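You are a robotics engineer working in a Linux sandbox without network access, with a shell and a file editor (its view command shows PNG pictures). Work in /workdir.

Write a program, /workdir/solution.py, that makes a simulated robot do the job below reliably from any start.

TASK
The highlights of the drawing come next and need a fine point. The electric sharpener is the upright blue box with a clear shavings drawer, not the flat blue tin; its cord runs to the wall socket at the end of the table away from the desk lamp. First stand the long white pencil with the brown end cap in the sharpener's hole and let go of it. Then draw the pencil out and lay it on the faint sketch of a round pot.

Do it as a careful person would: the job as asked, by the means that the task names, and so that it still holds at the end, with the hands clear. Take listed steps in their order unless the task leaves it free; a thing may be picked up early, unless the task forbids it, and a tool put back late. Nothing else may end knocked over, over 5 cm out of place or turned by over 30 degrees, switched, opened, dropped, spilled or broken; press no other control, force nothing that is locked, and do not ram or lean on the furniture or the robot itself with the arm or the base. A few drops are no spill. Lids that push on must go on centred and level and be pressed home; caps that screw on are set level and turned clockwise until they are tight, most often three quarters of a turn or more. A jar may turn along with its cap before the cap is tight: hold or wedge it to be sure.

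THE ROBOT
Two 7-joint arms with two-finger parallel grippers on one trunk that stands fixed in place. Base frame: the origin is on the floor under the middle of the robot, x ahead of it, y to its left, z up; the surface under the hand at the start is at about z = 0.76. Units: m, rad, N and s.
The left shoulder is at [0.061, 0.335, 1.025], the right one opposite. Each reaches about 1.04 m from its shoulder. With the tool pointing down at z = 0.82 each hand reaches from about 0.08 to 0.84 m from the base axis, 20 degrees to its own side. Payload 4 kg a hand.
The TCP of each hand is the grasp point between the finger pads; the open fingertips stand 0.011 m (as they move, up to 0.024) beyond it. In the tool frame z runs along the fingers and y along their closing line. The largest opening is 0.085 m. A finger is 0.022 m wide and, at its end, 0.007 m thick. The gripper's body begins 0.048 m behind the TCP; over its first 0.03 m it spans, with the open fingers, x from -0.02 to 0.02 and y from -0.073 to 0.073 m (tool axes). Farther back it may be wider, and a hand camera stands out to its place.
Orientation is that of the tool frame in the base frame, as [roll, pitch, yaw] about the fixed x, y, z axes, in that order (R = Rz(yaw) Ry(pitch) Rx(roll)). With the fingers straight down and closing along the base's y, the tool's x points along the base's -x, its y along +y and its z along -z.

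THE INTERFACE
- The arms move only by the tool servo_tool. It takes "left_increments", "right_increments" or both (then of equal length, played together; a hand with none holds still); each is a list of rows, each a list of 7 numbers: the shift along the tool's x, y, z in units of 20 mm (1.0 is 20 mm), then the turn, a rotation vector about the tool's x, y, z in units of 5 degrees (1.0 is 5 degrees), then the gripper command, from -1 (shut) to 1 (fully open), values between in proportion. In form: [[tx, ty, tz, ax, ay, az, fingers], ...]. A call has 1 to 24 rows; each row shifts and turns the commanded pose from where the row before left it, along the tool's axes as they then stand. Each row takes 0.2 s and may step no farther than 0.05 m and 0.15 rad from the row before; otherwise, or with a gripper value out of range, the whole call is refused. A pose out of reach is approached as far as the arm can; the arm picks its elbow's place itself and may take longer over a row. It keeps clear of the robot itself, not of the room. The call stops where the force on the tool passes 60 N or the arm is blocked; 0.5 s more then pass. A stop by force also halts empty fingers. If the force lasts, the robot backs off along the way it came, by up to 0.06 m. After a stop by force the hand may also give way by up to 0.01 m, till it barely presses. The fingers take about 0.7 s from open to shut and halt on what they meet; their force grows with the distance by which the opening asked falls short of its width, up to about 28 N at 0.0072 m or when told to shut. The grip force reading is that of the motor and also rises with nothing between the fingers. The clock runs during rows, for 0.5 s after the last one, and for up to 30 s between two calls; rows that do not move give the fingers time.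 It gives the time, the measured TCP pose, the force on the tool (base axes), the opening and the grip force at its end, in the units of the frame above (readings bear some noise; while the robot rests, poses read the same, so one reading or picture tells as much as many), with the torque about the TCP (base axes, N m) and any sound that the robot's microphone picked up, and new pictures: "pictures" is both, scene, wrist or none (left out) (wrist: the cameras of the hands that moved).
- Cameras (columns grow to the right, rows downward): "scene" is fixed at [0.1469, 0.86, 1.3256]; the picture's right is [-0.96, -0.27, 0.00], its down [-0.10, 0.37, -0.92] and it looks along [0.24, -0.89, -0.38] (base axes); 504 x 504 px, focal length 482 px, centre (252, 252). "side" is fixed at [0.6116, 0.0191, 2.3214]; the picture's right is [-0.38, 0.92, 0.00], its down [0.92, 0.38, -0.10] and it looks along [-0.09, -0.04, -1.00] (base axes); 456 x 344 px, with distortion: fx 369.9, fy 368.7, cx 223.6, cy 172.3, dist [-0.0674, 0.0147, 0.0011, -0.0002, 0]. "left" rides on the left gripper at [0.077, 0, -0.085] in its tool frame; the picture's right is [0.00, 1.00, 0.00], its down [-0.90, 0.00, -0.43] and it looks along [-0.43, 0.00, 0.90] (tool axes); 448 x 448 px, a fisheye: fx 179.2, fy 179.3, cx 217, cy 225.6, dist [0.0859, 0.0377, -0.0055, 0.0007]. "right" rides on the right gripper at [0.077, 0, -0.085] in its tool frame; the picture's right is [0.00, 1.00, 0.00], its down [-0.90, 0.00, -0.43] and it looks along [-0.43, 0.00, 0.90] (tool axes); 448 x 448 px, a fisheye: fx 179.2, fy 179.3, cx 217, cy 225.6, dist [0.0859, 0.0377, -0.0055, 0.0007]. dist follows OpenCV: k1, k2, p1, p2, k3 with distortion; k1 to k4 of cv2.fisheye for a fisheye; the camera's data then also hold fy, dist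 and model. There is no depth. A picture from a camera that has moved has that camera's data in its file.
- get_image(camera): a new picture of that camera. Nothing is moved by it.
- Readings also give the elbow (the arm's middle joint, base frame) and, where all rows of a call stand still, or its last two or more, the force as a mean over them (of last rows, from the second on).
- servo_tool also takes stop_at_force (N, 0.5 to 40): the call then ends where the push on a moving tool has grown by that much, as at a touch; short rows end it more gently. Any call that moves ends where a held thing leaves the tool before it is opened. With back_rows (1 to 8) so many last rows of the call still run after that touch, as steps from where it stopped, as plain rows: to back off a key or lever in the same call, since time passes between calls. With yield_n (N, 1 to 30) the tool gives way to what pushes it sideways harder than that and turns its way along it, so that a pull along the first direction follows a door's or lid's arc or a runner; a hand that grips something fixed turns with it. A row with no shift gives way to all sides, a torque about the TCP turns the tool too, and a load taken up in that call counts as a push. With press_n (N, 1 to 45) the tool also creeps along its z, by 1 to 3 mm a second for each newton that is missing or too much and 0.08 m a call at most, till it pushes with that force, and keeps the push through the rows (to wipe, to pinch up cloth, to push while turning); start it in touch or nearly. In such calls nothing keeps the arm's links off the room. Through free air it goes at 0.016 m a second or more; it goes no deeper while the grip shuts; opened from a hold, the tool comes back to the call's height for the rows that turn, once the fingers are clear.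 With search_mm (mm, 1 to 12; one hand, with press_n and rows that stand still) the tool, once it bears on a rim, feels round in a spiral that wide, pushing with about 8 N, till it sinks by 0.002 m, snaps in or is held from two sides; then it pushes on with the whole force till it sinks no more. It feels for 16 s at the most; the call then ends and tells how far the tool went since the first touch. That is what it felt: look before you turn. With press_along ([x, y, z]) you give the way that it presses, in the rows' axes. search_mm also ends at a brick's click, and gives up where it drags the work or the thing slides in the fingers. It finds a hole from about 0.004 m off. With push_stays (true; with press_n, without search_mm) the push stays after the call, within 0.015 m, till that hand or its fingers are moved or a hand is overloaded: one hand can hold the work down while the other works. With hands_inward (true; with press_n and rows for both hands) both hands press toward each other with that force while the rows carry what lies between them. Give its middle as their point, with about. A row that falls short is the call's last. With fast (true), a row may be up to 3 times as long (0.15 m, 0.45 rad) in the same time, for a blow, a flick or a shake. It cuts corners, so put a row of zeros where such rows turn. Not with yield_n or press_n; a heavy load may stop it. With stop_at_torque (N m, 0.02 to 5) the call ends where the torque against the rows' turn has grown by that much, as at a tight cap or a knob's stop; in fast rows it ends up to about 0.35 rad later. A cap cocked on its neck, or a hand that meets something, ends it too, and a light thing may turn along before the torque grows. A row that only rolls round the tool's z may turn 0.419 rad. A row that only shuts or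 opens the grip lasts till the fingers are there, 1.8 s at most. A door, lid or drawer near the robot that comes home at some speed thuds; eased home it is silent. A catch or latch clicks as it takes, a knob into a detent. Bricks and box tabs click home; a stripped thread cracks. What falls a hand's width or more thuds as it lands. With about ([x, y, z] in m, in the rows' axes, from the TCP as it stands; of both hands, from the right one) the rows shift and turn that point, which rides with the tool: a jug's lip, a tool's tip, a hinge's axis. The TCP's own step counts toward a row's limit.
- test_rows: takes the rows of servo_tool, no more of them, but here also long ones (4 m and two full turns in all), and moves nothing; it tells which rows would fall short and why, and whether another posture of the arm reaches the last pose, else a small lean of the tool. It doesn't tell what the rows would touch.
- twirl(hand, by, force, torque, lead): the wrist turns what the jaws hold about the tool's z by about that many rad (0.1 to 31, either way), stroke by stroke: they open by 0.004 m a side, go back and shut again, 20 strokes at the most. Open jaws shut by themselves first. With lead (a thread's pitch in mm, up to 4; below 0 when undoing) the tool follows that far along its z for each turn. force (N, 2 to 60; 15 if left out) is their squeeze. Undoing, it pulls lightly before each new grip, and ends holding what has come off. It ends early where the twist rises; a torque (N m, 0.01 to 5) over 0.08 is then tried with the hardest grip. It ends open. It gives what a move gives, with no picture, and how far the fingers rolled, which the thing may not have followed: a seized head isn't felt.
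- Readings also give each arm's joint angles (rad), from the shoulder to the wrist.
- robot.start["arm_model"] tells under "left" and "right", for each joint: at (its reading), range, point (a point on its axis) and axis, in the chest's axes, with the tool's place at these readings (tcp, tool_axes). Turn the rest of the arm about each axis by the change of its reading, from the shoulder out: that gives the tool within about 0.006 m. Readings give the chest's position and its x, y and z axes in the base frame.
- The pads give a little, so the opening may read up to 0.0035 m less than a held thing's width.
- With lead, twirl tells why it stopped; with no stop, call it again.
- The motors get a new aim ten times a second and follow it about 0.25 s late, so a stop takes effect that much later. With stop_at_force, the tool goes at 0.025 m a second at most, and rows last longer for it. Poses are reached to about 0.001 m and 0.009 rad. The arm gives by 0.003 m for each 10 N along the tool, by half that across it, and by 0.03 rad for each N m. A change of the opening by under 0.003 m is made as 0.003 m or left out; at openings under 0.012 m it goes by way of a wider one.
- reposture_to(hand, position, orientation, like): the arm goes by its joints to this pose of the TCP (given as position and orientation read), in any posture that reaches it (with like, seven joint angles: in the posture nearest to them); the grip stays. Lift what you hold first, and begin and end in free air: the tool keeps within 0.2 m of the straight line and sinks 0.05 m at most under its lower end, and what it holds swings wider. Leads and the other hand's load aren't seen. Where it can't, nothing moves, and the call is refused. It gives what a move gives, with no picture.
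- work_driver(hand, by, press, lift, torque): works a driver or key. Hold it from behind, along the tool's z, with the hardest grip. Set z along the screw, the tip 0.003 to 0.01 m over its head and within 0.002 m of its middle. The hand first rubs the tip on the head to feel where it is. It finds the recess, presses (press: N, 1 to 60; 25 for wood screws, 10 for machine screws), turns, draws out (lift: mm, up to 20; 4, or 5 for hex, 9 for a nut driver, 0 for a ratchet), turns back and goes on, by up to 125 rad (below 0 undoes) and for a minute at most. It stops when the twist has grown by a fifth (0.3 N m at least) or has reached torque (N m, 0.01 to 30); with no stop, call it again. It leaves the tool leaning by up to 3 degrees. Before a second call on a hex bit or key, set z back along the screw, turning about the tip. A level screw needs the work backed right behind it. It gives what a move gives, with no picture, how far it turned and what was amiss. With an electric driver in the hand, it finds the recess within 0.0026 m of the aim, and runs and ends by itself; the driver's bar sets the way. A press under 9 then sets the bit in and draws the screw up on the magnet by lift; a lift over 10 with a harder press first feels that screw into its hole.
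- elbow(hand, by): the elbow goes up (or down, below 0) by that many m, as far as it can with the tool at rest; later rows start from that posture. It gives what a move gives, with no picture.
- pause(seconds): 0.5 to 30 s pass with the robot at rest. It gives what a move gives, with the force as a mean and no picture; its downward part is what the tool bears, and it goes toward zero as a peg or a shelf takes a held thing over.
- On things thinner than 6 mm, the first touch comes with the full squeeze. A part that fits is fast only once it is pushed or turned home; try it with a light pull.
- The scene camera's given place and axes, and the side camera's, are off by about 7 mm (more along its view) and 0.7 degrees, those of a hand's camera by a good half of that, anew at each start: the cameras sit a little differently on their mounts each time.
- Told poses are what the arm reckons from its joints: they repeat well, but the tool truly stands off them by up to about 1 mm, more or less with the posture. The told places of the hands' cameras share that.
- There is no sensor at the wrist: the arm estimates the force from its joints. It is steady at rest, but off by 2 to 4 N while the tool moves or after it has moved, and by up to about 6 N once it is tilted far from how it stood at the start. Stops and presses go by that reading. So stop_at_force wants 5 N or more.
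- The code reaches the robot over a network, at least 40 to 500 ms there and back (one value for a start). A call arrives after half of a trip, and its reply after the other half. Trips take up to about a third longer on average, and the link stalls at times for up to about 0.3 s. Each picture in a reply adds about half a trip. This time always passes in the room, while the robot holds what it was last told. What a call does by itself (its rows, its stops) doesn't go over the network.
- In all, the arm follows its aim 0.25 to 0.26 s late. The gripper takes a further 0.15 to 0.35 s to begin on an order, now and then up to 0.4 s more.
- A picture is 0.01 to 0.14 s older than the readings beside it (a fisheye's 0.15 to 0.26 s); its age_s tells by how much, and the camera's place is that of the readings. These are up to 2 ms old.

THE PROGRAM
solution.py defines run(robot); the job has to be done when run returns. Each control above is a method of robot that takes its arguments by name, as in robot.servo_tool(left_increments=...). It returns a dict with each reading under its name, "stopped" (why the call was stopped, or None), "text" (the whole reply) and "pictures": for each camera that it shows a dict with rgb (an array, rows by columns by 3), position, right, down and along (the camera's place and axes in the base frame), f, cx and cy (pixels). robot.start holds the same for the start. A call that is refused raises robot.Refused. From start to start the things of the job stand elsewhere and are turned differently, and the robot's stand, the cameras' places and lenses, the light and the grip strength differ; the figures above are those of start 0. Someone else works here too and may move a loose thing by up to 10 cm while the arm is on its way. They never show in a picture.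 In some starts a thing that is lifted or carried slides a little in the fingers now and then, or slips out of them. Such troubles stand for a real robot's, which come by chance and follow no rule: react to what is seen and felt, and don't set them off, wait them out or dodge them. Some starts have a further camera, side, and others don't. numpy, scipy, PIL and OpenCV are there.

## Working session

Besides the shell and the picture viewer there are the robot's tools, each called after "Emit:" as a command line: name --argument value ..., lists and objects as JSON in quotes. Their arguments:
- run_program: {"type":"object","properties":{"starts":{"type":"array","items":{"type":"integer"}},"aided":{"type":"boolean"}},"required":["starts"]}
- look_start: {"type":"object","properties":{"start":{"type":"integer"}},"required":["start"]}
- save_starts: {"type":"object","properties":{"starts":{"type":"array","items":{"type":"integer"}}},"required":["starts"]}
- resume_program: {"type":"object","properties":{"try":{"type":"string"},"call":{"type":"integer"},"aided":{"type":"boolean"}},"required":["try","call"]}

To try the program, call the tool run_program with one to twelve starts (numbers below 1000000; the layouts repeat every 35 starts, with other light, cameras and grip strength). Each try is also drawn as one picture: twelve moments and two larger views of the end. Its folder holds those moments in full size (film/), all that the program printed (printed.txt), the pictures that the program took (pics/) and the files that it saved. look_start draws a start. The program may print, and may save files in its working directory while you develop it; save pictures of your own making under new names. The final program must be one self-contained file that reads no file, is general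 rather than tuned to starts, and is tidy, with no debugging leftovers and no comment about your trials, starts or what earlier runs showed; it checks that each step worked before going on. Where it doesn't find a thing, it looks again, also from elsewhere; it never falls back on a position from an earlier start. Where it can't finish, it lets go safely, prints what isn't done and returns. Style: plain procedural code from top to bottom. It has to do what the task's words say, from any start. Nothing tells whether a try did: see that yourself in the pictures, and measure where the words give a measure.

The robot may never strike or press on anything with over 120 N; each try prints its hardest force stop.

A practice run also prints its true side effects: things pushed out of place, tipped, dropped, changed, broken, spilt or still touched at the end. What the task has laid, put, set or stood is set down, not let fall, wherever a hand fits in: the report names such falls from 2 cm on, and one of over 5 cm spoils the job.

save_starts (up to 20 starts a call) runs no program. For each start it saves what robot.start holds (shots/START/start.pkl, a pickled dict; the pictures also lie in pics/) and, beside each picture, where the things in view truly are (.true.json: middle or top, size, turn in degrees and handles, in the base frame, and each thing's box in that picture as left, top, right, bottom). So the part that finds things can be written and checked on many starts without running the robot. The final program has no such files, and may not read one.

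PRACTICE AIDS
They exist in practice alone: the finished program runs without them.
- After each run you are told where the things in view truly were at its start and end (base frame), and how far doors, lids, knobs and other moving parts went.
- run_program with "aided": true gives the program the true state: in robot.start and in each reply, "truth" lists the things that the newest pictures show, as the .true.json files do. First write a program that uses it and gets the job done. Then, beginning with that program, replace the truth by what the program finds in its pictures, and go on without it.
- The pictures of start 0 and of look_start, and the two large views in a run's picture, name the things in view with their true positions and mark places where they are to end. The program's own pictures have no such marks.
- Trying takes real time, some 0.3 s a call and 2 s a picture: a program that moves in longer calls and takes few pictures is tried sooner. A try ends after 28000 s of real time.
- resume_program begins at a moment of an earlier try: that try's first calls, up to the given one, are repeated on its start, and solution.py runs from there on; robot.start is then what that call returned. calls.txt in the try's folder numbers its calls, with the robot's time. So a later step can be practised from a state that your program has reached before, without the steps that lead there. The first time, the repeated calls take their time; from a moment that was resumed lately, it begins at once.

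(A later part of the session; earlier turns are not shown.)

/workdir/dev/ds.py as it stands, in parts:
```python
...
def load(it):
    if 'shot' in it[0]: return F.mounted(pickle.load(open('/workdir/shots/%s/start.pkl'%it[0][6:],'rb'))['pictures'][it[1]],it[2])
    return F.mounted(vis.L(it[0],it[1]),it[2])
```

Emit:
run_program --starts '[20,21,22,23,24,25,26,27,28,29]'

```text
start 20: the program ran to its end; ended at 231 s after 114 calls; force stops 0; side effects: none; picture: runs/018_start20/film.png
truly, at the start (base frame, m): white charcoal pencil middle [0.377, 0.114, 0.764], turned -92.0 degrees; sharpener top [0.986, -0.335, 0.825], turned -121.0 degrees; pot sketch middle [0.652, 0.349, 0.76], its own corners [[0.509, 0.461, 0.76], [0.499, 0.251, 0.76], [0.796, 0.238, 0.76], [0.805, 0.447, 0.76]], 100% lying open; sandpaper block middle [0.52, -0.07, 0.764], turned -70.0 degrees; sponge middle [0.505, -0.31, 0.776]; soft charcoal pencil middle [0.567, 0.175, 0.763], turned -170.0 degrees; thin paper stump middle [0.63, -0.195, 0.764], turned 5.0 degrees; small blending brush middle [0.64, -0.15, 0.764], turned -13.0 degrees; medium charcoal pencil middle [0.6, 0.164, 0.763], turned -168.0 degrees; hard charcoal pencil middle [0.64, -0.235, 0.763], turned -4.0 degrees; vinyl eraser middle [0.61, 0.02, 0.766], turned 15.0 degrees; electric eraser middle [0.637, -0.29, 0.769], turned 0.0 degrees
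truly, at the end (base frame, m): white charcoal pencil middle [0.649, 0.352, 0.764], turned 159.0 degrees; sharpener top [0.986, -0.335, 0.825], turned -121.0 degrees; pot sketch middle [0.652, 0.349, 0.76], its own corners [[0.509, 0.461, 0.76], [0.499, 0.251, 0.76], [0.796, 0.238, 0.76], [0.805, 0.447, 0.76]], 100% lying open; medium charcoal pencil middle [0.37, 0.5, 0.763], turned -90.0 degrees; drawing board middle [0.58, -0.665, 0.809], turned -90.0 degrees; sponge middle [0.505, -0.31, 0.776]; paper blending stump middle [0.29, 0.5, 0.766], turned -90.0 degrees; electric eraser middle [0.637, -0.29, 0.769], turned 0.0 degrees; drawing board clip middle [0.722, -0.665, 0.814], turned to -0.0 degrees (shut 0.0, open 32.0); finished leaf study middle [0.615, 0.695, 0.76], its own corners [[0.461, 0.792, 0.76], [0.472, 0.582, 0.76], [0.769, 0.598, 0.762], [0.758, 0.807, 0.76]], 100% lying open; pencil pot middle [0.74, -0.31, 0.81], turned -90.0 degrees; hard charcoal pencil middle [0.64, -0.235, 0.763], turned -4.0 degrees; soft charcoal pencil middle [0.567, 0.175, 0.763], turned -170.0 degrees
truly, parts that move: electric eraser button slides from 0 (shut) to 2 (open) mm: -0 at the start, -0 to -0 on the way, -0 at the end; compass leg turns from 0 (shut) to 45 (open) degrees: 0 at the start, 0 to 0 on the way, 0 at the end; pastel box lid turns from 0 (shut) to 105 (open) degrees: -0 at the start, -0 to -0 on the way, -0 at the end; drawing board clip turns from 0 (shut) to 32 (open) degrees: -0 at the start, -0 to -0 on the way, -0 at the end; dial turns from 0 (shut) to 355 (open) degrees: 0 at the start, 0 to 0 on the way, 0 at the end
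Done: the pencil stood in the sharpener and now lies on the pot sketch.

start 21: the program ran to its end; ended at 173 s after 75 calls; force stops 0; side effects: none; picture: runs/018_start21/film.png
truly, at the start (base frame, m): white charcoal pencil middle [0.347, -0.12, 0.764], turned -13.0 degrees; sharpener top [0.91, -0.211, 0.825], turned 138.0 degrees; pot sketch middle [0.652, 0.299, 0.76], its own corners [[0.509, 0.411, 0.76], [0.499, 0.201, 0.76], [0.796, 0.188, 0.76], [0.805, 0.398, 0.76]], 100% lying open; soft charcoal pencil middle [0.567, 0.125, 0.763], turned -170.0 degrees; medium charcoal pencil middle [0.6, 0.115, 0.763], turned -168.0 degrees; soft charcoal pencil middle [0.642, 0.096, 0.763], turned -170.0 degrees; medium charcoal pencil middle [0.65, 0.133, 0.763], turned -168.0 degrees; soft charcoal pencil middle [0.657, 0.152, 0.763], turned -163.0 degrees; medium charcoal pencil middle [0.668, 0.121, 0.763], turned 12.0 degrees; sandpaper block middle [0.52, -0.12, 0.764], turned -70.0 degrees; soft charcoal pencil middle [0.673, 0.146, 0.763], turned -168.0 degrees; vinyl eraser middle [0.61, -0.03, 0.766], turned 15.0 degrees
truly, at the end (base frame, m): white charcoal pencil middle [0.644, 0.305, 0.764], turned 67.0 degrees; sharpener top [0.91, -0.211, 0.825], turned 138.0 degrees; pot sketch middle [0.652, 0.299, 0.76], its own corners [[0.509, 0.411, 0.76], [0.499, 0.201, 0.76], [0.796, 0.187, 0.76], [0.806, 0.397, 0.76]], 100% lying open; sponge middle [0.505, -0.36, 0.776]; medium charcoal pencil middle [0.37, 0.45, 0.763], turned -90.0 degrees; paper blending stump middle [0.29, 0.45, 0.766], turned -90.0 degrees; electric eraser middle [0.637, -0.34, 0.769], turned 0.0 degrees; drawing board middle [0.58, -0.715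, 0.809], turned -90.0 degrees; finished leaf study middle [0.615, 0.645, 0.76], its own corners [[0.461, 0.742, 0.76], [0.472, 0.532, 0.76], [0.769, 0.548, 0.762], [0.758, 0.758, 0.76]], 100% lying open; pencil pot middle [0.74, -0.36, 0.81], turned -90.0 degrees; hard charcoal pencil middle [0.64, -0.285, 0.763], turned -4.0 degrees; thin paper stump middle [0.63, -0.245, 0.764], turned 5.0 degrees; drawing board clip middle [0.722, -0.715, 0.814], turned to -0.0 degrees (shut 0.0, open 32.0)
truly, parts that move: electric eraser button slides from 0 (shut) to 2 (open) mm: -0 at the start, -0 to -0 on the way, -0 at the end; compass leg turns from 0 (shut) to 45 (open) degrees: 0 at the start, 0 to 0 on the way, 0 at the end; dial turns from 0 (shut) to 355 (open) degrees: 0 at the start, 0 to 0 on the way, 0 at the end; drawing board clip turns from 0 (shut) to 32 (open) degrees: -0 at the start, -0 to -0 on the way, -0 at the end
Done: the pencil stood in the sharpener and now lies on the pot sketch.

start 22: the program ran to its end; ended at 176 s after 73 calls; force stops 0; side effects: none; picture: runs/018_start22/film.png
truly, at the start (base frame, m): white charcoal pencil middle [0.361, -0.109, 0.764], turned 88.0 degrees; sharpener top [0.891, -0.26, 0.825], turned 143.0 degrees; pot sketch middle [0.652, 0.199, 0.76], its own corners [[0.509, 0.311, 0.76], [0.499, 0.101, 0.76], [0.796, 0.088, 0.76], [0.805, 0.297, 0.76]], 100% lying open; sandpaper block middle [0.52, -0.22, 0.764], turned -70.0 degrees; medium charcoal pencil middle [0.37, 0.35, 0.763], turned -90.0 degrees; vinyl eraser middle [0.61, -0.13, 0.766], turned 15.0 degrees; sponge middle [0.505, -0.46, 0.776]; paper blending stump middle [0.29, 0.35, 0.766], turned -90.0 degrees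; small blending brush middle [0.64, -0.3, 0.764], turned -13.0 degrees; thin paper stump middle [0.63, -0.345, 0.764], turned 5.0 degrees; soft charcoal pencil middle [0.567, 0.025, 0.763], turned -170.0 degrees; hard charcoal pencil middle [0.64, -0.385, 0.763], turned -4.0 degrees; medium charcoal pencil middle [0.6, 0.014, 0.763], turned -168.0 degrees
truly, at the end (base frame, m): white charcoal pencil middle [0.657, 0.197, 0.764], turned 61.0 degrees; sharpener top [0.891, -0.26, 0.825], turned 143.0 degrees; pot sketch middle [0.653, 0.199, 0.76], its own corners [[0.509, 0.311, 0.76], [0.5, 0.101, 0.76], [0.797, 0.088, 0.76], [0.806, 0.298, 0.76]], 100% lying open; sponge middle [0.505, -0.46, 0.776]; electric eraser middle [0.637, -0.44, 0.769], turned 0.0 degrees; finished leaf study middle [0.615, 0.545, 0.76], its own corners [[0.461, 0.642, 0.76], [0.472, 0.432, 0.76], [0.769, 0.448, 0.762], [0.758, 0.657, 0.76]], 100% lying open; medium charcoal pencil middle [0.37, 0.35, 0.763], turned -90.0 degrees; hard charcoal pencil middle [0.64, -0.385, 0.763], turned -4.0 degrees; thin paper stump middle [0.63, -0.345, 0.764], turned 5.0 degrees; pencil pot middle [0.74, -0.46, 0.81], turned -90.0 degrees; paper blending stump middle [0.29, 0.35, 0.766], turned -90.0 degrees; small blending brush middle [0.64, -0.3, 0.764], turned -13.0 degrees; sandpaper block middle [0.52, -0.22, 0.764], turned -70.0 degrees; drawing board middle [0.58, -0.815, 0.809], turned -90.0 degrees
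truly, parts that move: compass leg turns from 0 (shut) to 45 (open) degrees: 0 at the start, 0 to 0 on the way, 0 at the end; electric eraser button slides from 0 (shut) to 2 (open) mm: -0 at the start, -0 to -0 on the way, -0 at the end; dial turns from 0 (shut) to 355 (open) degrees: 0 at the start, 0 to 0 on the way, 0 at the end; lamp shade turns from 0 (shut) to -40 (open) degrees: 0 at the start, 0 to 0 on the way, 0 at the end
Done: the pencil stood in the sharpener and now lies on the pot sketch.

start 23: the program ran to its end; ended at 175 s after 75 calls; force stops 0; side effects: none; picture: runs/018_start23/film.png
truly, at the start (base frame, m): white charcoal pencil middle [0.35, -0.022, 0.764], turned 36.0 degrees; sharpener top [0.958, -0.369, 0.825], turned 152.0 degrees; pot sketch middle [0.652, 0.199, 0.76], its own corners [[0.509, 0.311, 0.76], [0.499, 0.101, 0.76], [0.796, 0.088, 0.76], [0.805, 0.297, 0.76]], 100% lying open; sandpaper block middle [0.52, -0.22, 0.764], turned -70.0 degrees; vinyl eraser middle [0.61, -0.13, 0.766], turned 15.0 degrees; small blending brush middle [0.64, -0.3, 0.764], turned -13.0 degrees; thin paper stump middle [0.63, -0.345, 0.764], turned 5.0 degrees; sponge middle [0.505, -0.46, 0.776]; soft charcoal pencil middle [0.567, 0.025, 0.763], turned -170.0 degrees; medium charcoal pencil middle [0.6, 0.014, 0.763], turned -168.0 degrees; hard charcoal pencil middle [0.64, -0.385, 0.763], turned -4.0 degrees; soft charcoal pencil middle [0.642, -0.004, 0.763], turned -170.0 degrees; electric eraser middle [0.637, -0.44, 0.769], turned 0.0 degrees
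truly, at the end (base frame, m): white charcoal pencil middle [0.653, 0.195, 0.764], turned 61.0 degrees; sharpener top [0.958, -0.369, 0.825], turned 152.0 degrees; pot sketch middle [0.652, 0.199, 0.76], its own corners [[0.509, 0.311, 0.76], [0.499, 0.101, 0.76], [0.796, 0.087, 0.76], [0.805, 0.297, 0.76]], 100% lying open; sponge middle [0.505, -0.46, 0.776]; electric eraser middle [0.637, -0.44, 0.769], turned 0.0 degrees; finished leaf study middle [0.615, 0.545, 0.76], its own corners [[0.461, 0.642, 0.76], [0.472, 0.432, 0.76], [0.769, 0.448, 0.762], [0.758, 0.657, 0.76]], 100% lying open; medium charcoal pencil middle [0.37, 0.35, 0.763], turned -90.0 degrees; hard charcoal pencil middle [0.64, -0.385, 0.763], turned -4.0 degrees; thin paper stump middle [0.63, -0.345, 0.764], turned 5.0 degrees; pencil pot middle [0.74, -0.46, 0.81], turned -90.0 degrees; paper blending stump middle [0.29, 0.35, 0.766], turned -90.0 degrees; small blending brush middle [0.64, -0.3, 0.764], turned -13.0 degrees; sandpaper block middle [0.52, -0.22, 0.764], turned -70.0 degrees; lamp shade middle [0.671, 0.85, 1.165], turned to 0.0 degrees (shut 0.0, open -40.0); drawing board middle [0.58, -0.815, 0.809], turned -90.0 degrees
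truly, parts that move: lamp shade turns from 0 (shut) to -40 (open) degrees: 0 at the start, 0 to 0 on the way, 0 at the end; compass leg turns from 0 (shut) to 45 (open) degrees: 0 at the start, 0 to 0 on the way, 0 at the end; electric eraser button slides from 0 (shut) to 2 (open) mm: -0 at the start, -0 to -0 on the way, -0 at the end; dial turns from 0 (shut) to 355 (open) degrees: 0 at the start, 0 to 0 on the way, 0 at the end
Done: the pencil stood in the sharpener and now lies on the pot sketch.

start 24: the program ran to its end; ended at 227 s after 97 calls; force stops 0; side effects: none; picture: runs/018_start24/film.png
truly, at the start (base frame, m): white charcoal pencil middle [0.286, -0.274, 0.764], turned -110.0 degrees; sharpener top [0.814, -0.228, 0.825], turned -58.0 degrees; pot sketch middle [0.652, 0.249, 0.76], its own corners [[0.509, 0.361, 0.76], [0.499, 0.151, 0.76], [0.796, 0.138, 0.76], [0.805, 0.347, 0.76]], 100% lying open; soft charcoal pencil middle [0.567, 0.075, 0.763], turned -170.0 degrees; sponge middle [0.505, -0.41, 0.776]; medium charcoal pencil middle [0.6, 0.064, 0.763], turned -168.0 degrees; sandpaper block middle [0.52, -0.17, 0.764], turned -70.0 degrees; soft charcoal pencil middle [0.642, 0.046, 0.763], turned -170.0 degrees; medium charcoal pencil middle [0.65, 0.083, 0.763], turned -168.0 degrees; soft charcoal pencil middle [0.657, 0.102, 0.763], turned -163.0 degrees; medium charcoal pencil middle [0.668, 0.071, 0.763], turned 12.0 degrees; thin paper stump middle [0.63, -0.295, 0.764], turned 5.0 degrees; hard charcoal pencil middle [0.64, -0.335, 0.763], turned -4.0 degrees; soft charcoal pencil middle [0.673, 0.096, 0.763], turned -168.0 degrees; electric eraser middle [0.637, -0.39, 0.769], turned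 0.0 degrees; vinyl eraser middle [0.61, -0.08, 0.766], turned 15.0 degrees
truly, at the end (base frame, m): white charcoal pencil middle [0.656, 0.25, 0.764], turned 64.0 degrees; sharpener top [0.814, -0.228, 0.825], turned -58.0 degrees; pot sketch middle [0.652, 0.249, 0.76], its own corners [[0.509, 0.361, 0.76], [0.5, 0.151, 0.76], [0.796, 0.138, 0.76], [0.805, 0.348, 0.76]], 100% lying open; sponge middle [0.505, -0.41, 0.776]; medium charcoal pencil middle [0.37, 0.4, 0.763], turned -90.0 degrees; electric eraser middle [0.637, -0.39, 0.769], turned 0.0 degrees; finished leaf study middle [0.615, 0.595, 0.76], its own corners [[0.461, 0.692, 0.76], [0.472, 0.482, 0.76], [0.769, 0.498, 0.762], [0.758, 0.707, 0.76]], 100% lying open; paper blending stump middle [0.29, 0.4, 0.766], turned -90.0 degrees; hard charcoal pencil middle [0.64, -0.335, 0.763], turned -4.0 degrees; pencil pot middle [0.74, -0.41, 0.81], turned -90.0 degrees; thin paper stump middle [0.63, -0.295, 0.764], turned 5.0 degrees; drawing board middle [0.58, -0.765, 0.809], turned -90.0 degrees; small blending brush middle [0.64, -0.25, 0.764], turned -13.0 degrees; sandpaper block middle [0.52, -0.17, 0.764], turned -70.0 degrees
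truly, parts that move: electric eraser button slides from 0 (shut) to 2 (open) mm: -0 at the start, -0 to -0 on the way, -0 at the end; compass leg turns from 0 (shut) to 45 (open) degrees: 0 at the start, 0 to 0 on the way, 0 at the end; dial turns from 0 (shut) to 355 (open) degrees: 0 at the start, 0 to 0 on the way, 0 at the end
Done: the pencil stood in the sharpener and now lies on the pot sketch.

start 25: the program ran to its end; ended at 287 s after 117 calls; force stops 0; side effects: none; picture: runs/018_start25/film.png
truly, at the start (base frame, m): white charcoal pencil middle [0.245, -0.196, 0.764], turned 124.0 degrees; sharpener top [0.959, -0.397, 0.825], turned 72.0 degrees; pot sketch middle [0.652, 0.299, 0.76], its own corners [[0.509, 0.411, 0.76], [0.499, 0.201, 0.76], [0.796, 0.188, 0.76], [0.805, 0.398, 0.76]], 100% lying open; sponge middle [0.505, -0.36, 0.776]; electric eraser middle [0.637, -0.34, 0.769], turned 0.0 degrees; hard charcoal pencil middle [0.64, -0.285, 0.763], turned -4.0 degrees; thin paper stump middle [0.63, -0.245, 0.764], turned 5.0 degrees; pencil pot middle [0.74, -0.36, 0.81], turned -90.0 degrees; soft charcoal pencil middle [0.567, 0.125, 0.763], turned -170.0 degrees; small blending brush middle [0.64, -0.2, 0.764], turned -13.0 degrees; sandpaper block middle [0.52, -0.12, 0.764], turned -70.0 degrees; medium charcoal pencil middle [0.6, 0.115, 0.763], turned -168.0 degrees; soft charcoal pencil middle [0.642, 0.096, 0.763], turned -170.0 degrees; medium charcoal pencil middle [0.65, 0.133, 0.763], turned -168.0 degrees; soft charcoal pencil middle [0.657, 0.152, 0.763], turned -163.0 degrees; medium charcoal pencil middle [0.668, 0.121, 0.763], turned 12.0 degrees
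truly, at the end (base frame, m): white charcoal pencil middle [0.652, 0.298, 0.764], turned 67.0 degrees; sharpener top [0.959, -0.397, 0.825], turned 72.0 degrees; pot sketch middle [0.652, 0.299, 0.76], its own corners [[0.509, 0.411, 0.76], [0.499, 0.201, 0.76], [0.796, 0.188, 0.76], [0.805, 0.397, 0.76]], 100% lying open; sponge middle [0.505, -0.36, 0.776]; medium charcoal pencil middle [0.37, 0.45, 0.763], turned -90.0 degrees; paper blending stump middle [0.29, 0.45, 0.766], turned -90.0 degrees; electric eraser middle [0.637, -0.34, 0.769], turned 0.0 degrees; drawing board middle [0.58, -0.715, 0.809], turned -90.0 degrees; finished leaf study middle [0.615, 0.645, 0.76], its own corners [[0.461, 0.742, 0.76], [0.472, 0.532, 0.76], [0.769, 0.548, 0.762], [0.758, 0.758, 0.76]], 100% lying open; pencil pot middle [0.74, -0.36, 0.81], turned -90.0 degrees; hard charcoal pencil middle [0.64, -0.285, 0.763], turned -4.0 degrees; thin paper stump middle [0.63, -0.245, 0.764], turned 5.0 degrees; drawing board clip middle [0.722, -0.715, 0.814], turned to -0.0 degrees (shut 0.0, open 32.0)
truly, parts that move: electric eraser button slides from 0 (shut) to 2 (open) mm: -0 at the start, -0 to -0 on the way, -0 at the end; compass leg turns from 0 (shut) to 45 (open) degrees: 0 at the start, 0 to 0 on the way, 0 at the end; drawing board clip turns from 0 (shut) to 32 (open) degrees: -0 at the start, -0 to -0 on the way, -0 at the end; pastel box lid turns from 0 (shut) to 105 (open) degrees: -0 at the start, -0 to -0 on the way, -0 at the end; dial turns from 0 (shut) to 355 (open) degrees: 0 at the start, 0 to 0 on the way, 0 at the end
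Setback: stopped in row 5 (right hand): the held thing left the tool; the commanded pose is now the measured one
Done: the pencil stood in the sharpener and now lies on the pot sketch.

start 26: the program ran to its end; ended at 172 s after 74 calls; force stops 0; side effects: none; picture: runs/018_start26/film.png
truly, at the start (base frame, m): white charcoal pencil middle [0.379, -0.123, 0.764], turned 155.0 degrees; sharpener top [0.951, -0.334, 0.825], turned -137.0 degrees; pot sketch middle [0.702, 0.249, 0.76], its own corners [[0.559, 0.361, 0.76], [0.549, 0.151, 0.76], [0.846, 0.138, 0.76], [0.855, 0.348, 0.76]], 100% lying open; soft charcoal pencil middle [0.617, 0.075, 0.763], turned -170.0 degrees; sandpaper block middle [0.57, -0.17, 0.764], turned -70.0 degrees; sponge middle [0.555, -0.41, 0.776]; medium charcoal pencil middle [0.65, 0.065, 0.763], turned -168.0 degrees; medium charcoal pencil middle [0.42, 0.4, 0.763], turned -90.0 degrees
truly, at the end (base frame, m): white charcoal pencil middle [0.71, 0.251, 0.764], turned 61.0 degrees; sharpener top [0.951, -0.334, 0.825], turned -137.0 degrees; pot sketch middle [0.702, 0.249, 0.76], its own corners [[0.559, 0.361, 0.76], [0.549, 0.151, 0.76], [0.846, 0.137, 0.76], [0.855, 0.347, 0.76]], 100% lying open; sponge middle [0.555, -0.41, 0.776]; medium charcoal pencil middle [0.42, 0.4, 0.763], turned -90.0 degrees; paper blending stump middle [0.34, 0.4, 0.766], turned -90.0 degrees; electric eraser middle [0.687, -0.39, 0.769], turned 0.0 degrees; finished leaf study middle [0.665, 0.595, 0.76], its own corners [[0.511, 0.692, 0.76], [0.522, 0.482, 0.76], [0.819, 0.498, 0.762], [0.808, 0.708, 0.76]], 100% lying open; hard charcoal pencil middle [0.69, -0.335, 0.763], turned -4.0 degrees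; thin paper stump middle [0.68, -0.295, 0.764], turned 5.0 degrees; pencil pot middle [0.79, -0.41, 0.81], turned -90.0 degrees; drawing board middle [0.63, -0.765, 0.809], turned -90.0 degrees; sandpaper block middle [0.57, -0.17, 0.764], turned -70.0 degrees; small blending brush middle [0.69, -0.25, 0.764], turned -13.0 degrees
truly, parts that move: electric eraser button slides from 0 (shut) to 2 (open) mm: -0 at the start, -0 to -0 on the way, -0 at the end; compass leg turns from 0 (shut) to 45 (open) degrees: 0 at the start, 0 to 0 on the way, 0 at the end; dial turns from 0 (shut) to 355 (open) degrees: 0 at the start, 0 to 0 on the way, 0 at the end
Done: the pencil stood in the sharpener and now lies on the pot sketch.

start 27: the program ran to its end; ended at 163 s after 74 calls; force stops 0; side effects: none; picture: runs/018_start27/film.png
truly, at the start (base frame, m): white charcoal pencil middle [0.362, 0.06, 0.764], turned -47.0 degrees; sharpener top [0.945, -0.311, 0.825], turned 18.0 degrees; pot sketch middle [0.652, 0.249, 0.76], its own corners [[0.509, 0.361, 0.76], [0.499, 0.151, 0.76], [0.796, 0.138, 0.76], [0.805, 0.347, 0.76]], 100% lying open; soft charcoal pencil middle [0.567, 0.075, 0.763], turned -170.0 degrees; medium charcoal pencil middle [0.6, 0.064, 0.763], turned -168.0 degrees; sandpaper block middle [0.52, -0.17, 0.764], turned -70.0 degrees; medium charcoal pencil middle [0.37, 0.4, 0.763], turned -90.0 degrees; medium charcoal pencil middle [0.65, 0.083, 0.763], turned -168.0 degrees; soft charcoal pencil middle [0.657, 0.102, 0.763], turned -163.0 degrees; soft charcoal pencil middle [0.642, 0.046, 0.763], turned -170.0 degrees; medium charcoal pencil middle [0.668, 0.071, 0.763], turned 12.0 degrees; soft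 charcoal pencil middle [0.673, 0.096, 0.763], turned -168.0 degrees; paper blending stump middle [0.29, 0.4, 0.766], turned -90.0 degrees; sponge middle [0.505, -0.41, 0.776]; vinyl eraser middle [0.61, -0.08, 0.766], turned 15.0 degrees; thin paper stump middle [0.63, -0.295, 0.764], turned 5.0 degrees
truly, at the end (base frame, m): white charcoal pencil middle [0.65, 0.242, 0.764], turned 64.0 degrees; sharpener top [0.945, -0.311, 0.825], turned 18.0 degrees; pot sketch middle [0.652, 0.249, 0.76], its own corners [[0.509, 0.36, 0.76], [0.499, 0.151, 0.76], [0.796, 0.137, 0.76], [0.805, 0.347, 0.76]], 100% lying open; sponge middle [0.505, -0.41, 0.776]; medium charcoal pencil middle [0.37, 0.4, 0.763], turned -90.0 degrees; electric eraser middle [0.637, -0.39, 0.769], turned 0.0 degrees; finished leaf study middle [0.615, 0.595, 0.76], its own corners [[0.461, 0.692, 0.76], [0.472, 0.482, 0.76], [0.769, 0.498, 0.762], [0.758, 0.707, 0.76]], 100% lying open; paper blending stump middle [0.29, 0.4, 0.766], turned -90.0 degrees; hard charcoal pencil middle [0.64, -0.335, 0.763], turned -4.0 degrees; pencil pot middle [0.74, -0.41, 0.81], turned -90.0 degrees; thin paper stump middle [0.63, -0.295, 0.764], turned 5.0 degrees; drawing board middle [0.58, -0.765, 0.809], turned -90.0 degrees; small blending brush middle [0.64, -0.25, 0.764], turned -13.0 degrees; sandpaper block middle [0.52, -0.17, 0.764], turned -70.0 degrees
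truly, parts that move: electric eraser button slides from 0 (shut) to 2 (open) mm: -0 at the start, -0 to -0 on the way, -0 at the end; compass leg turns from 0 (shut) to 45 (open) degrees: 0 at the start, 0 to 0 on the way, 0 at the end; dial turns from 0 (shut) to 355 (open) degrees: 0 at the start, 0 to 0 on the way, 0 at the end
Done: the pencil stood in the sharpener and now lies on the pot sketch.

start 28: the program ran to its end; ended at 197 s after 74 calls; force stops 0; side effects: none; picture: runs/018_start28/film.png
truly, at the start (base frame, m): white charcoal pencil middle [0.267, -0.114, 0.764], turned 99.0 degrees; sharpener top [0.897, -0.23, 0.825], turned -134.0 degrees; pot sketch middle [0.652, 0.299, 0.76], its own corners [[0.509, 0.411, 0.76], [0.499, 0.201, 0.76], [0.796, 0.188, 0.76], [0.805, 0.397, 0.76]], 100% lying open; soft charcoal pencil middle [0.567, 0.125, 0.763], turned -170.0 degrees; medium charcoal pencil middle [0.6, 0.114, 0.763], turned -168.0 degrees; sandpaper block middle [0.52, -0.12, 0.764], turned -70.0 degrees; soft charcoal pencil middle [0.642, 0.096, 0.763], turned -170.0 degrees; medium charcoal pencil middle [0.65, 0.133, 0.763], turned -168.0 degrees; medium charcoal pencil middle [0.668, 0.121, 0.763], turned 12.0 degrees; soft charcoal pencil middle [0.657, 0.152, 0.763], turned -163.0 degrees; vinyl eraser middle [0.61, -0.03, 0.766], turned 15.0 degrees; soft charcoal pencil middle [0.673, 0.146, 0.763], turned -168.0 degrees; sponge middle [0.505, -0.36, 0.776]; thin paper stump middle [0.63, -0.245, 0.764], turned 5.0 degrees; small blending brush middle [0.64, -0.2, 0.764], turned -13.0 degrees; hard charcoal pencil middle [0.64, -0.285, 0.763], turned -4.0 degrees
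truly, at the end (base frame, m): white charcoal pencil middle [0.654, 0.299, 0.764], turned 66.0 degrees; sharpener top [0.897, -0.23, 0.825], turned -134.0 degrees; pot sketch middle [0.652, 0.299, 0.76], its own corners [[0.509, 0.411, 0.76], [0.499, 0.201, 0.76], [0.795, 0.187, 0.76], [0.805, 0.397, 0.76]], 100% lying open; sponge middle [0.505, -0.36, 0.776]; medium charcoal pencil middle [0.37, 0.45, 0.763], turned -90.0 degrees; paper blending stump middle [0.29, 0.45, 0.766], turned -90.0 degrees; electric eraser middle [0.637, -0.34, 0.769], turned 0.0 degrees; drawing board middle [0.58, -0.715, 0.809], turned -90.0 degrees; finished leaf study middle [0.615, 0.645, 0.76], its own corners [[0.461, 0.742, 0.76], [0.472, 0.532, 0.76], [0.769, 0.548, 0.762], [0.758, 0.757, 0.76]], 100% lying open; pencil pot middle [0.74, -0.36, 0.81], turned -90.0 degrees; hard charcoal pencil middle [0.64, -0.285, 0.763], turned -4.0 degrees; thin paper stump middle [0.63, -0.245, 0.764], turned 5.0 degrees; drawing board clip middle [0.722, -0.715, 0.814], turned to -0.0 degrees (shut 0.0, open 32.0)
truly, parts that move: electric eraser button slides from 0 (shut) to 2 (open) mm: -0 at the start, -0 to -0 on the way, -0 at the end; compass leg turns from 0 (shut) to 45 (open) degrees: 0 at the start, 0 to 0 on the way, 0 at the end; dial turns from 0 (shut) to 355 (open) degrees: 0 at the start, 0 to 0 on the way, 0 at the end; drawing board clip turns from 0 (shut) to 32 (open) degrees: -0 at the start, -0 to -0 on the way, -0 at the end
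Done: the pencil stood in the sharpener and now lies on the pot sketch.

start 29: the program ran to its end; ended at 173 s after 73 calls; force stops 0; side effects: none; picture: runs/018_start29/film.png
truly, at the start (base frame, m): white charcoal pencil middle [0.393, 0.043, 0.764], turned -139.0 degrees; sharpener top [0.931, -0.213, 0.825], turned -98.0 degrees; pot sketch middle [0.702, 0.249, 0.76], its own corners [[0.559, 0.361, 0.76], [0.549, 0.151, 0.76], [0.846, 0.138, 0.76], [0.855, 0.347, 0.76]], 100% lying open; sandpaper block middle [0.57, -0.17, 0.764], turned -70.0 degrees; medium charcoal pencil middle [0.42, 0.4, 0.763], turned -90.0 degrees; paper blending stump middle [0.34, 0.4, 0.766], turned -90.0 degrees; vinyl eraser middle [0.66, -0.08, 0.766], turned 15.0 degrees; soft charcoal pencil middle [0.617, 0.075, 0.763], turned -170.0 degrees; medium charcoal pencil middle [0.65, 0.064, 0.763], turned -168.0 degrees; small blending brush middle [0.69, -0.25, 0.764], turned -13.0 degrees; sponge middle [0.555, -0.41, 0.776]; thin paper stump middle [0.68, -0.295, 0.764], turned 5.0 degrees; soft charcoal pencil middle [0.707, 0.102, 0.763], turned -163.0 degrees; medium charcoal pencil middle [0.7, 0.083, 0.763], turned -168.0 degrees; soft charcoal pencil middle [0.723, 0.096, 0.763], turned -168.0 degrees; hard charcoal pencil middle [0.69, -0.335, 0.763], turned -4.0 degrees
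truly, at the end (base frame, m): white charcoal pencil middle [0.699, 0.253, 0.764], turned 62.0 degrees; sharpener top [0.931, -0.213, 0.825], turned -98.0 degrees; pot sketch middle [0.703, 0.25, 0.76], its own corners [[0.559, 0.361, 0.76], [0.55, 0.152, 0.76], [0.847, 0.139, 0.76], [0.856, 0.349, 0.76]], 100% lying open; sponge middle [0.555, -0.41, 0.776]; medium charcoal pencil middle [0.42, 0.4, 0.763], turned -90.0 degrees; paper blending stump middle [0.34, 0.4, 0.766], turned -90.0 degrees; electric eraser middle [0.687, -0.39, 0.769], turned 0.0 degrees; finished leaf study middle [0.665, 0.595, 0.76], its own corners [[0.511, 0.692, 0.76], [0.522, 0.482, 0.76], [0.819, 0.498, 0.762], [0.808, 0.707, 0.76]], 100% lying open; hard charcoal pencil middle [0.69, -0.335, 0.763], turned -4.0 degrees; thin paper stump middle [0.68, -0.295, 0.764], turned 5.0 degrees; pencil pot middle [0.79, -0.41, 0.81], turned -90.0 degrees; drawing board middle [0.63, -0.765, 0.809], turned -90.0 degrees; sandpaper block middle [0.57, -0.17, 0.764], turned -70.0 degrees; small blending brush middle [0.69, -0.25, 0.764], turned -13.0 degrees
truly, parts that move: electric eraser button slides from 0 (shut) to 2 (open) mm: -0 at the start, -0 to -0 on the way, -0 at the end; compass leg turns from 0 (shut) to 45 (open) degrees: 0 at the start, 0 to 0 on the way, 0 at the end; dial turns from 0 (shut) to 355 (open) degrees: 0 at the start, 0 to 0 on the way, 0 at the end
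Done: the pencil stood in the sharpener and now lies on the pot sketch.
```

```bash
cd /workdir; ls runs/018_start25 runs/018_start25/pics | head -70; cut -c1-200 runs/018_start25/calls.txt | sed -n 1,60p; cat runs/018_start25/pics/$(ls runs/018_start25/pics | grep json | sed -n 8p)
```

```text
runs/018_start25:
calls.txt
film
film.png
pics
printed.txt
solution.py

runs/018_start25/pics:
000_left.json
000_left.png
000_right.json
000_right.png
000_scene.json
000_scene.png
000_side.json
000_side.png
007_right.json
007_right.png
009_right.json
009_right.png
012_right.json
012_right.png
016_right.json
016_right.png
019_right.json
019_right.png
025_right.json
025_right.png
030_right.json
030_right.png
033_right.json
033_right.png
055_right.json
055_right.png
059_right.json
059_right.png
062_right.json
062_right.png
081_right.json
081_right.png
088_right.json
088_right.png
090_right.json
090_right.png
092_right.json
092_right.png
099_right.json
099_right.png
101_right.json
101_right.png
111_right.json
111_right.png
113_right.json
113_right.png
119_right.json
119_right.png
123_right.json
123_right.png
126_right.json
126_right.png
133_left.json
133_left.png
144_right.json
144_right.png
149_left.json
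149_left.png
1 6.8 s reposture_to
2 7.8 s servo_tool
3 14.6 s reposture_to
4 15.6 s servo_tool
5 16.0 s get_image
6 18.4 s servo_tool
7 18.7 s get_image
8 22.5 s servo_tool
9 22.8 s get_image
10 28.6 s servo_tool
11 29.8 s servo_tool
12 30.1 s get_image
13 34.7 s servo_tool
14 35.0 s get_image
15 37.9 s servo_tool
16 42.2 s reposture_to
17 43.2 s servo_tool
18 44.6 s servo_tool
19 45.0 s get_image
20 50.2 s servo_tool
21 55.6 s servo_tool
22 56.0 s get_image
23 62.1 s servo_tool
24 62.4 s get_image
25 66.1 s servo_tool
26 67.6 s servo_tool
27 70.3 s servo_tool
28 72.0 s servo_tool
29 74.2 s servo_tool
30 77.0 s servo_tool
31 79.5 s servo_tool
32 81.6 s servo_tool
33 83.0 s servo_tool
34 86.0 s servo_tool
35 94.3 s reposture_to
36 96.1 s servo_tool
37 100.5 s reposture_to
38 101.5 s servo_tool
39 102.9 s servo_tool
40 103.3 s get_image
41 107.7 s servo_tool
42 113.1 s servo_tool
43 113.4 s get_image
44 119.4 s servo_tool
45 119.7 s get_image
46 123.3 s servo_tool
47 124.8 s servo_tool
48 127.8 s servo_tool
49 129.3 s servo_tool
50 131.5 s servo_tool
51 133.7 s servo_tool
52 135.7 s servo_tool
53 137.5 s servo_tool
54 139.5 s servo_tool
55 142.6 s servo_tool
56 144.0 s servo_tool
57 145.6 s servo_tool
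58 147.7 s servo_tool
59 149.3 s servo_tool
60 149.6 s get_image
{"position": [0.5788, -0.1707, 1.0411], "right": [-0.931, -0.365, -0.0011], "down": [-0.3298, 0.8397, 0.4312], "along": [-0.1564, 0.4019, -0.9022], "f": 179.2, "cx": 217.0, "cy": 225.6, "fy": 179.3, "dist": [0.0859, 0.0377, -0.0055, 0.0007], "model": "fisheye", "age_s": 0.177}
```

View /workdir/runs/018_start25/film.png

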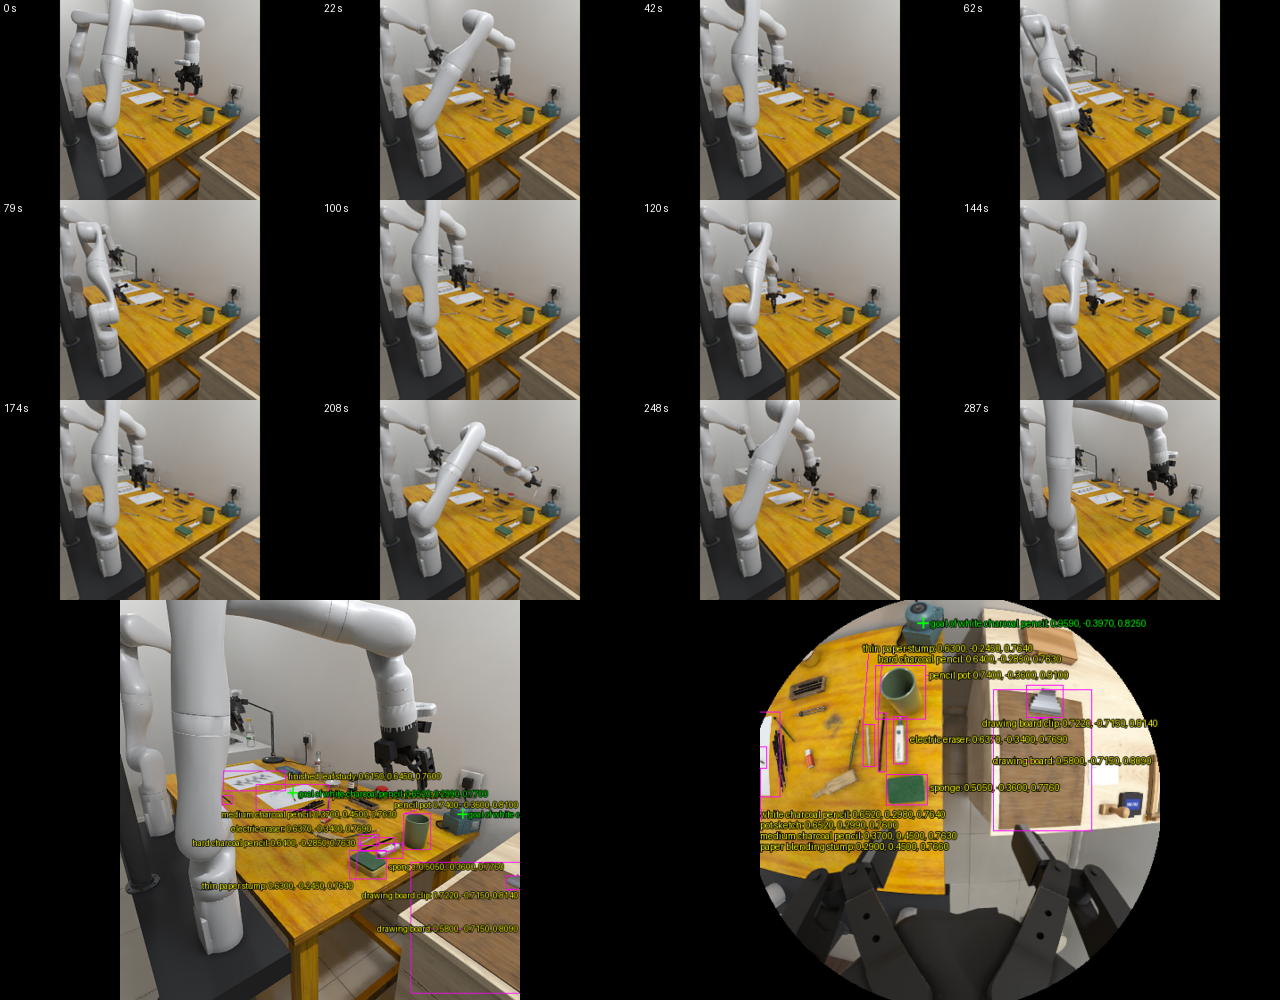

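```bash
cd /workdir; cat > dev/stood.py <<'E'
import sys,glob,json,cv2,numpy as np
tiles=[]
for d in sorted(glob.glob(f'/workdir/runs/{sys.argv[1]}_start*')):
    js=sorted(glob.glob(d+'/pics/*_right.json')); js=[j for j in js if 'true' not in j]
    lv=[i for i,j in enumerate(js) if abs(json.load(open(j))['along'][2]+0.43)<0.06]
    i=lv[-1]
    im=cv2.imread(js[i].replace('.json','.png'))[90:400,117:317]
    im=cv2.resize(im,None,fx=1.5,fy=1.5,interpolation=cv2.INTER_CUBIC)
    cv2.putText(im,d.split('_')[-1],(5,20),0,0.7,(0,0,255),2); tiles.append(im)
while len(tiles)%5: tiles.append(0*tiles[0])
cv2.imwrite('/workdir/view/stood%s.png'%sys.argv[1],np.vstack([np.hstack(tiles[i:i+5]) for i in range(0,len(tiles),5)]))
E
python3 dev/stood.py 018
```

```text
(no output)
```

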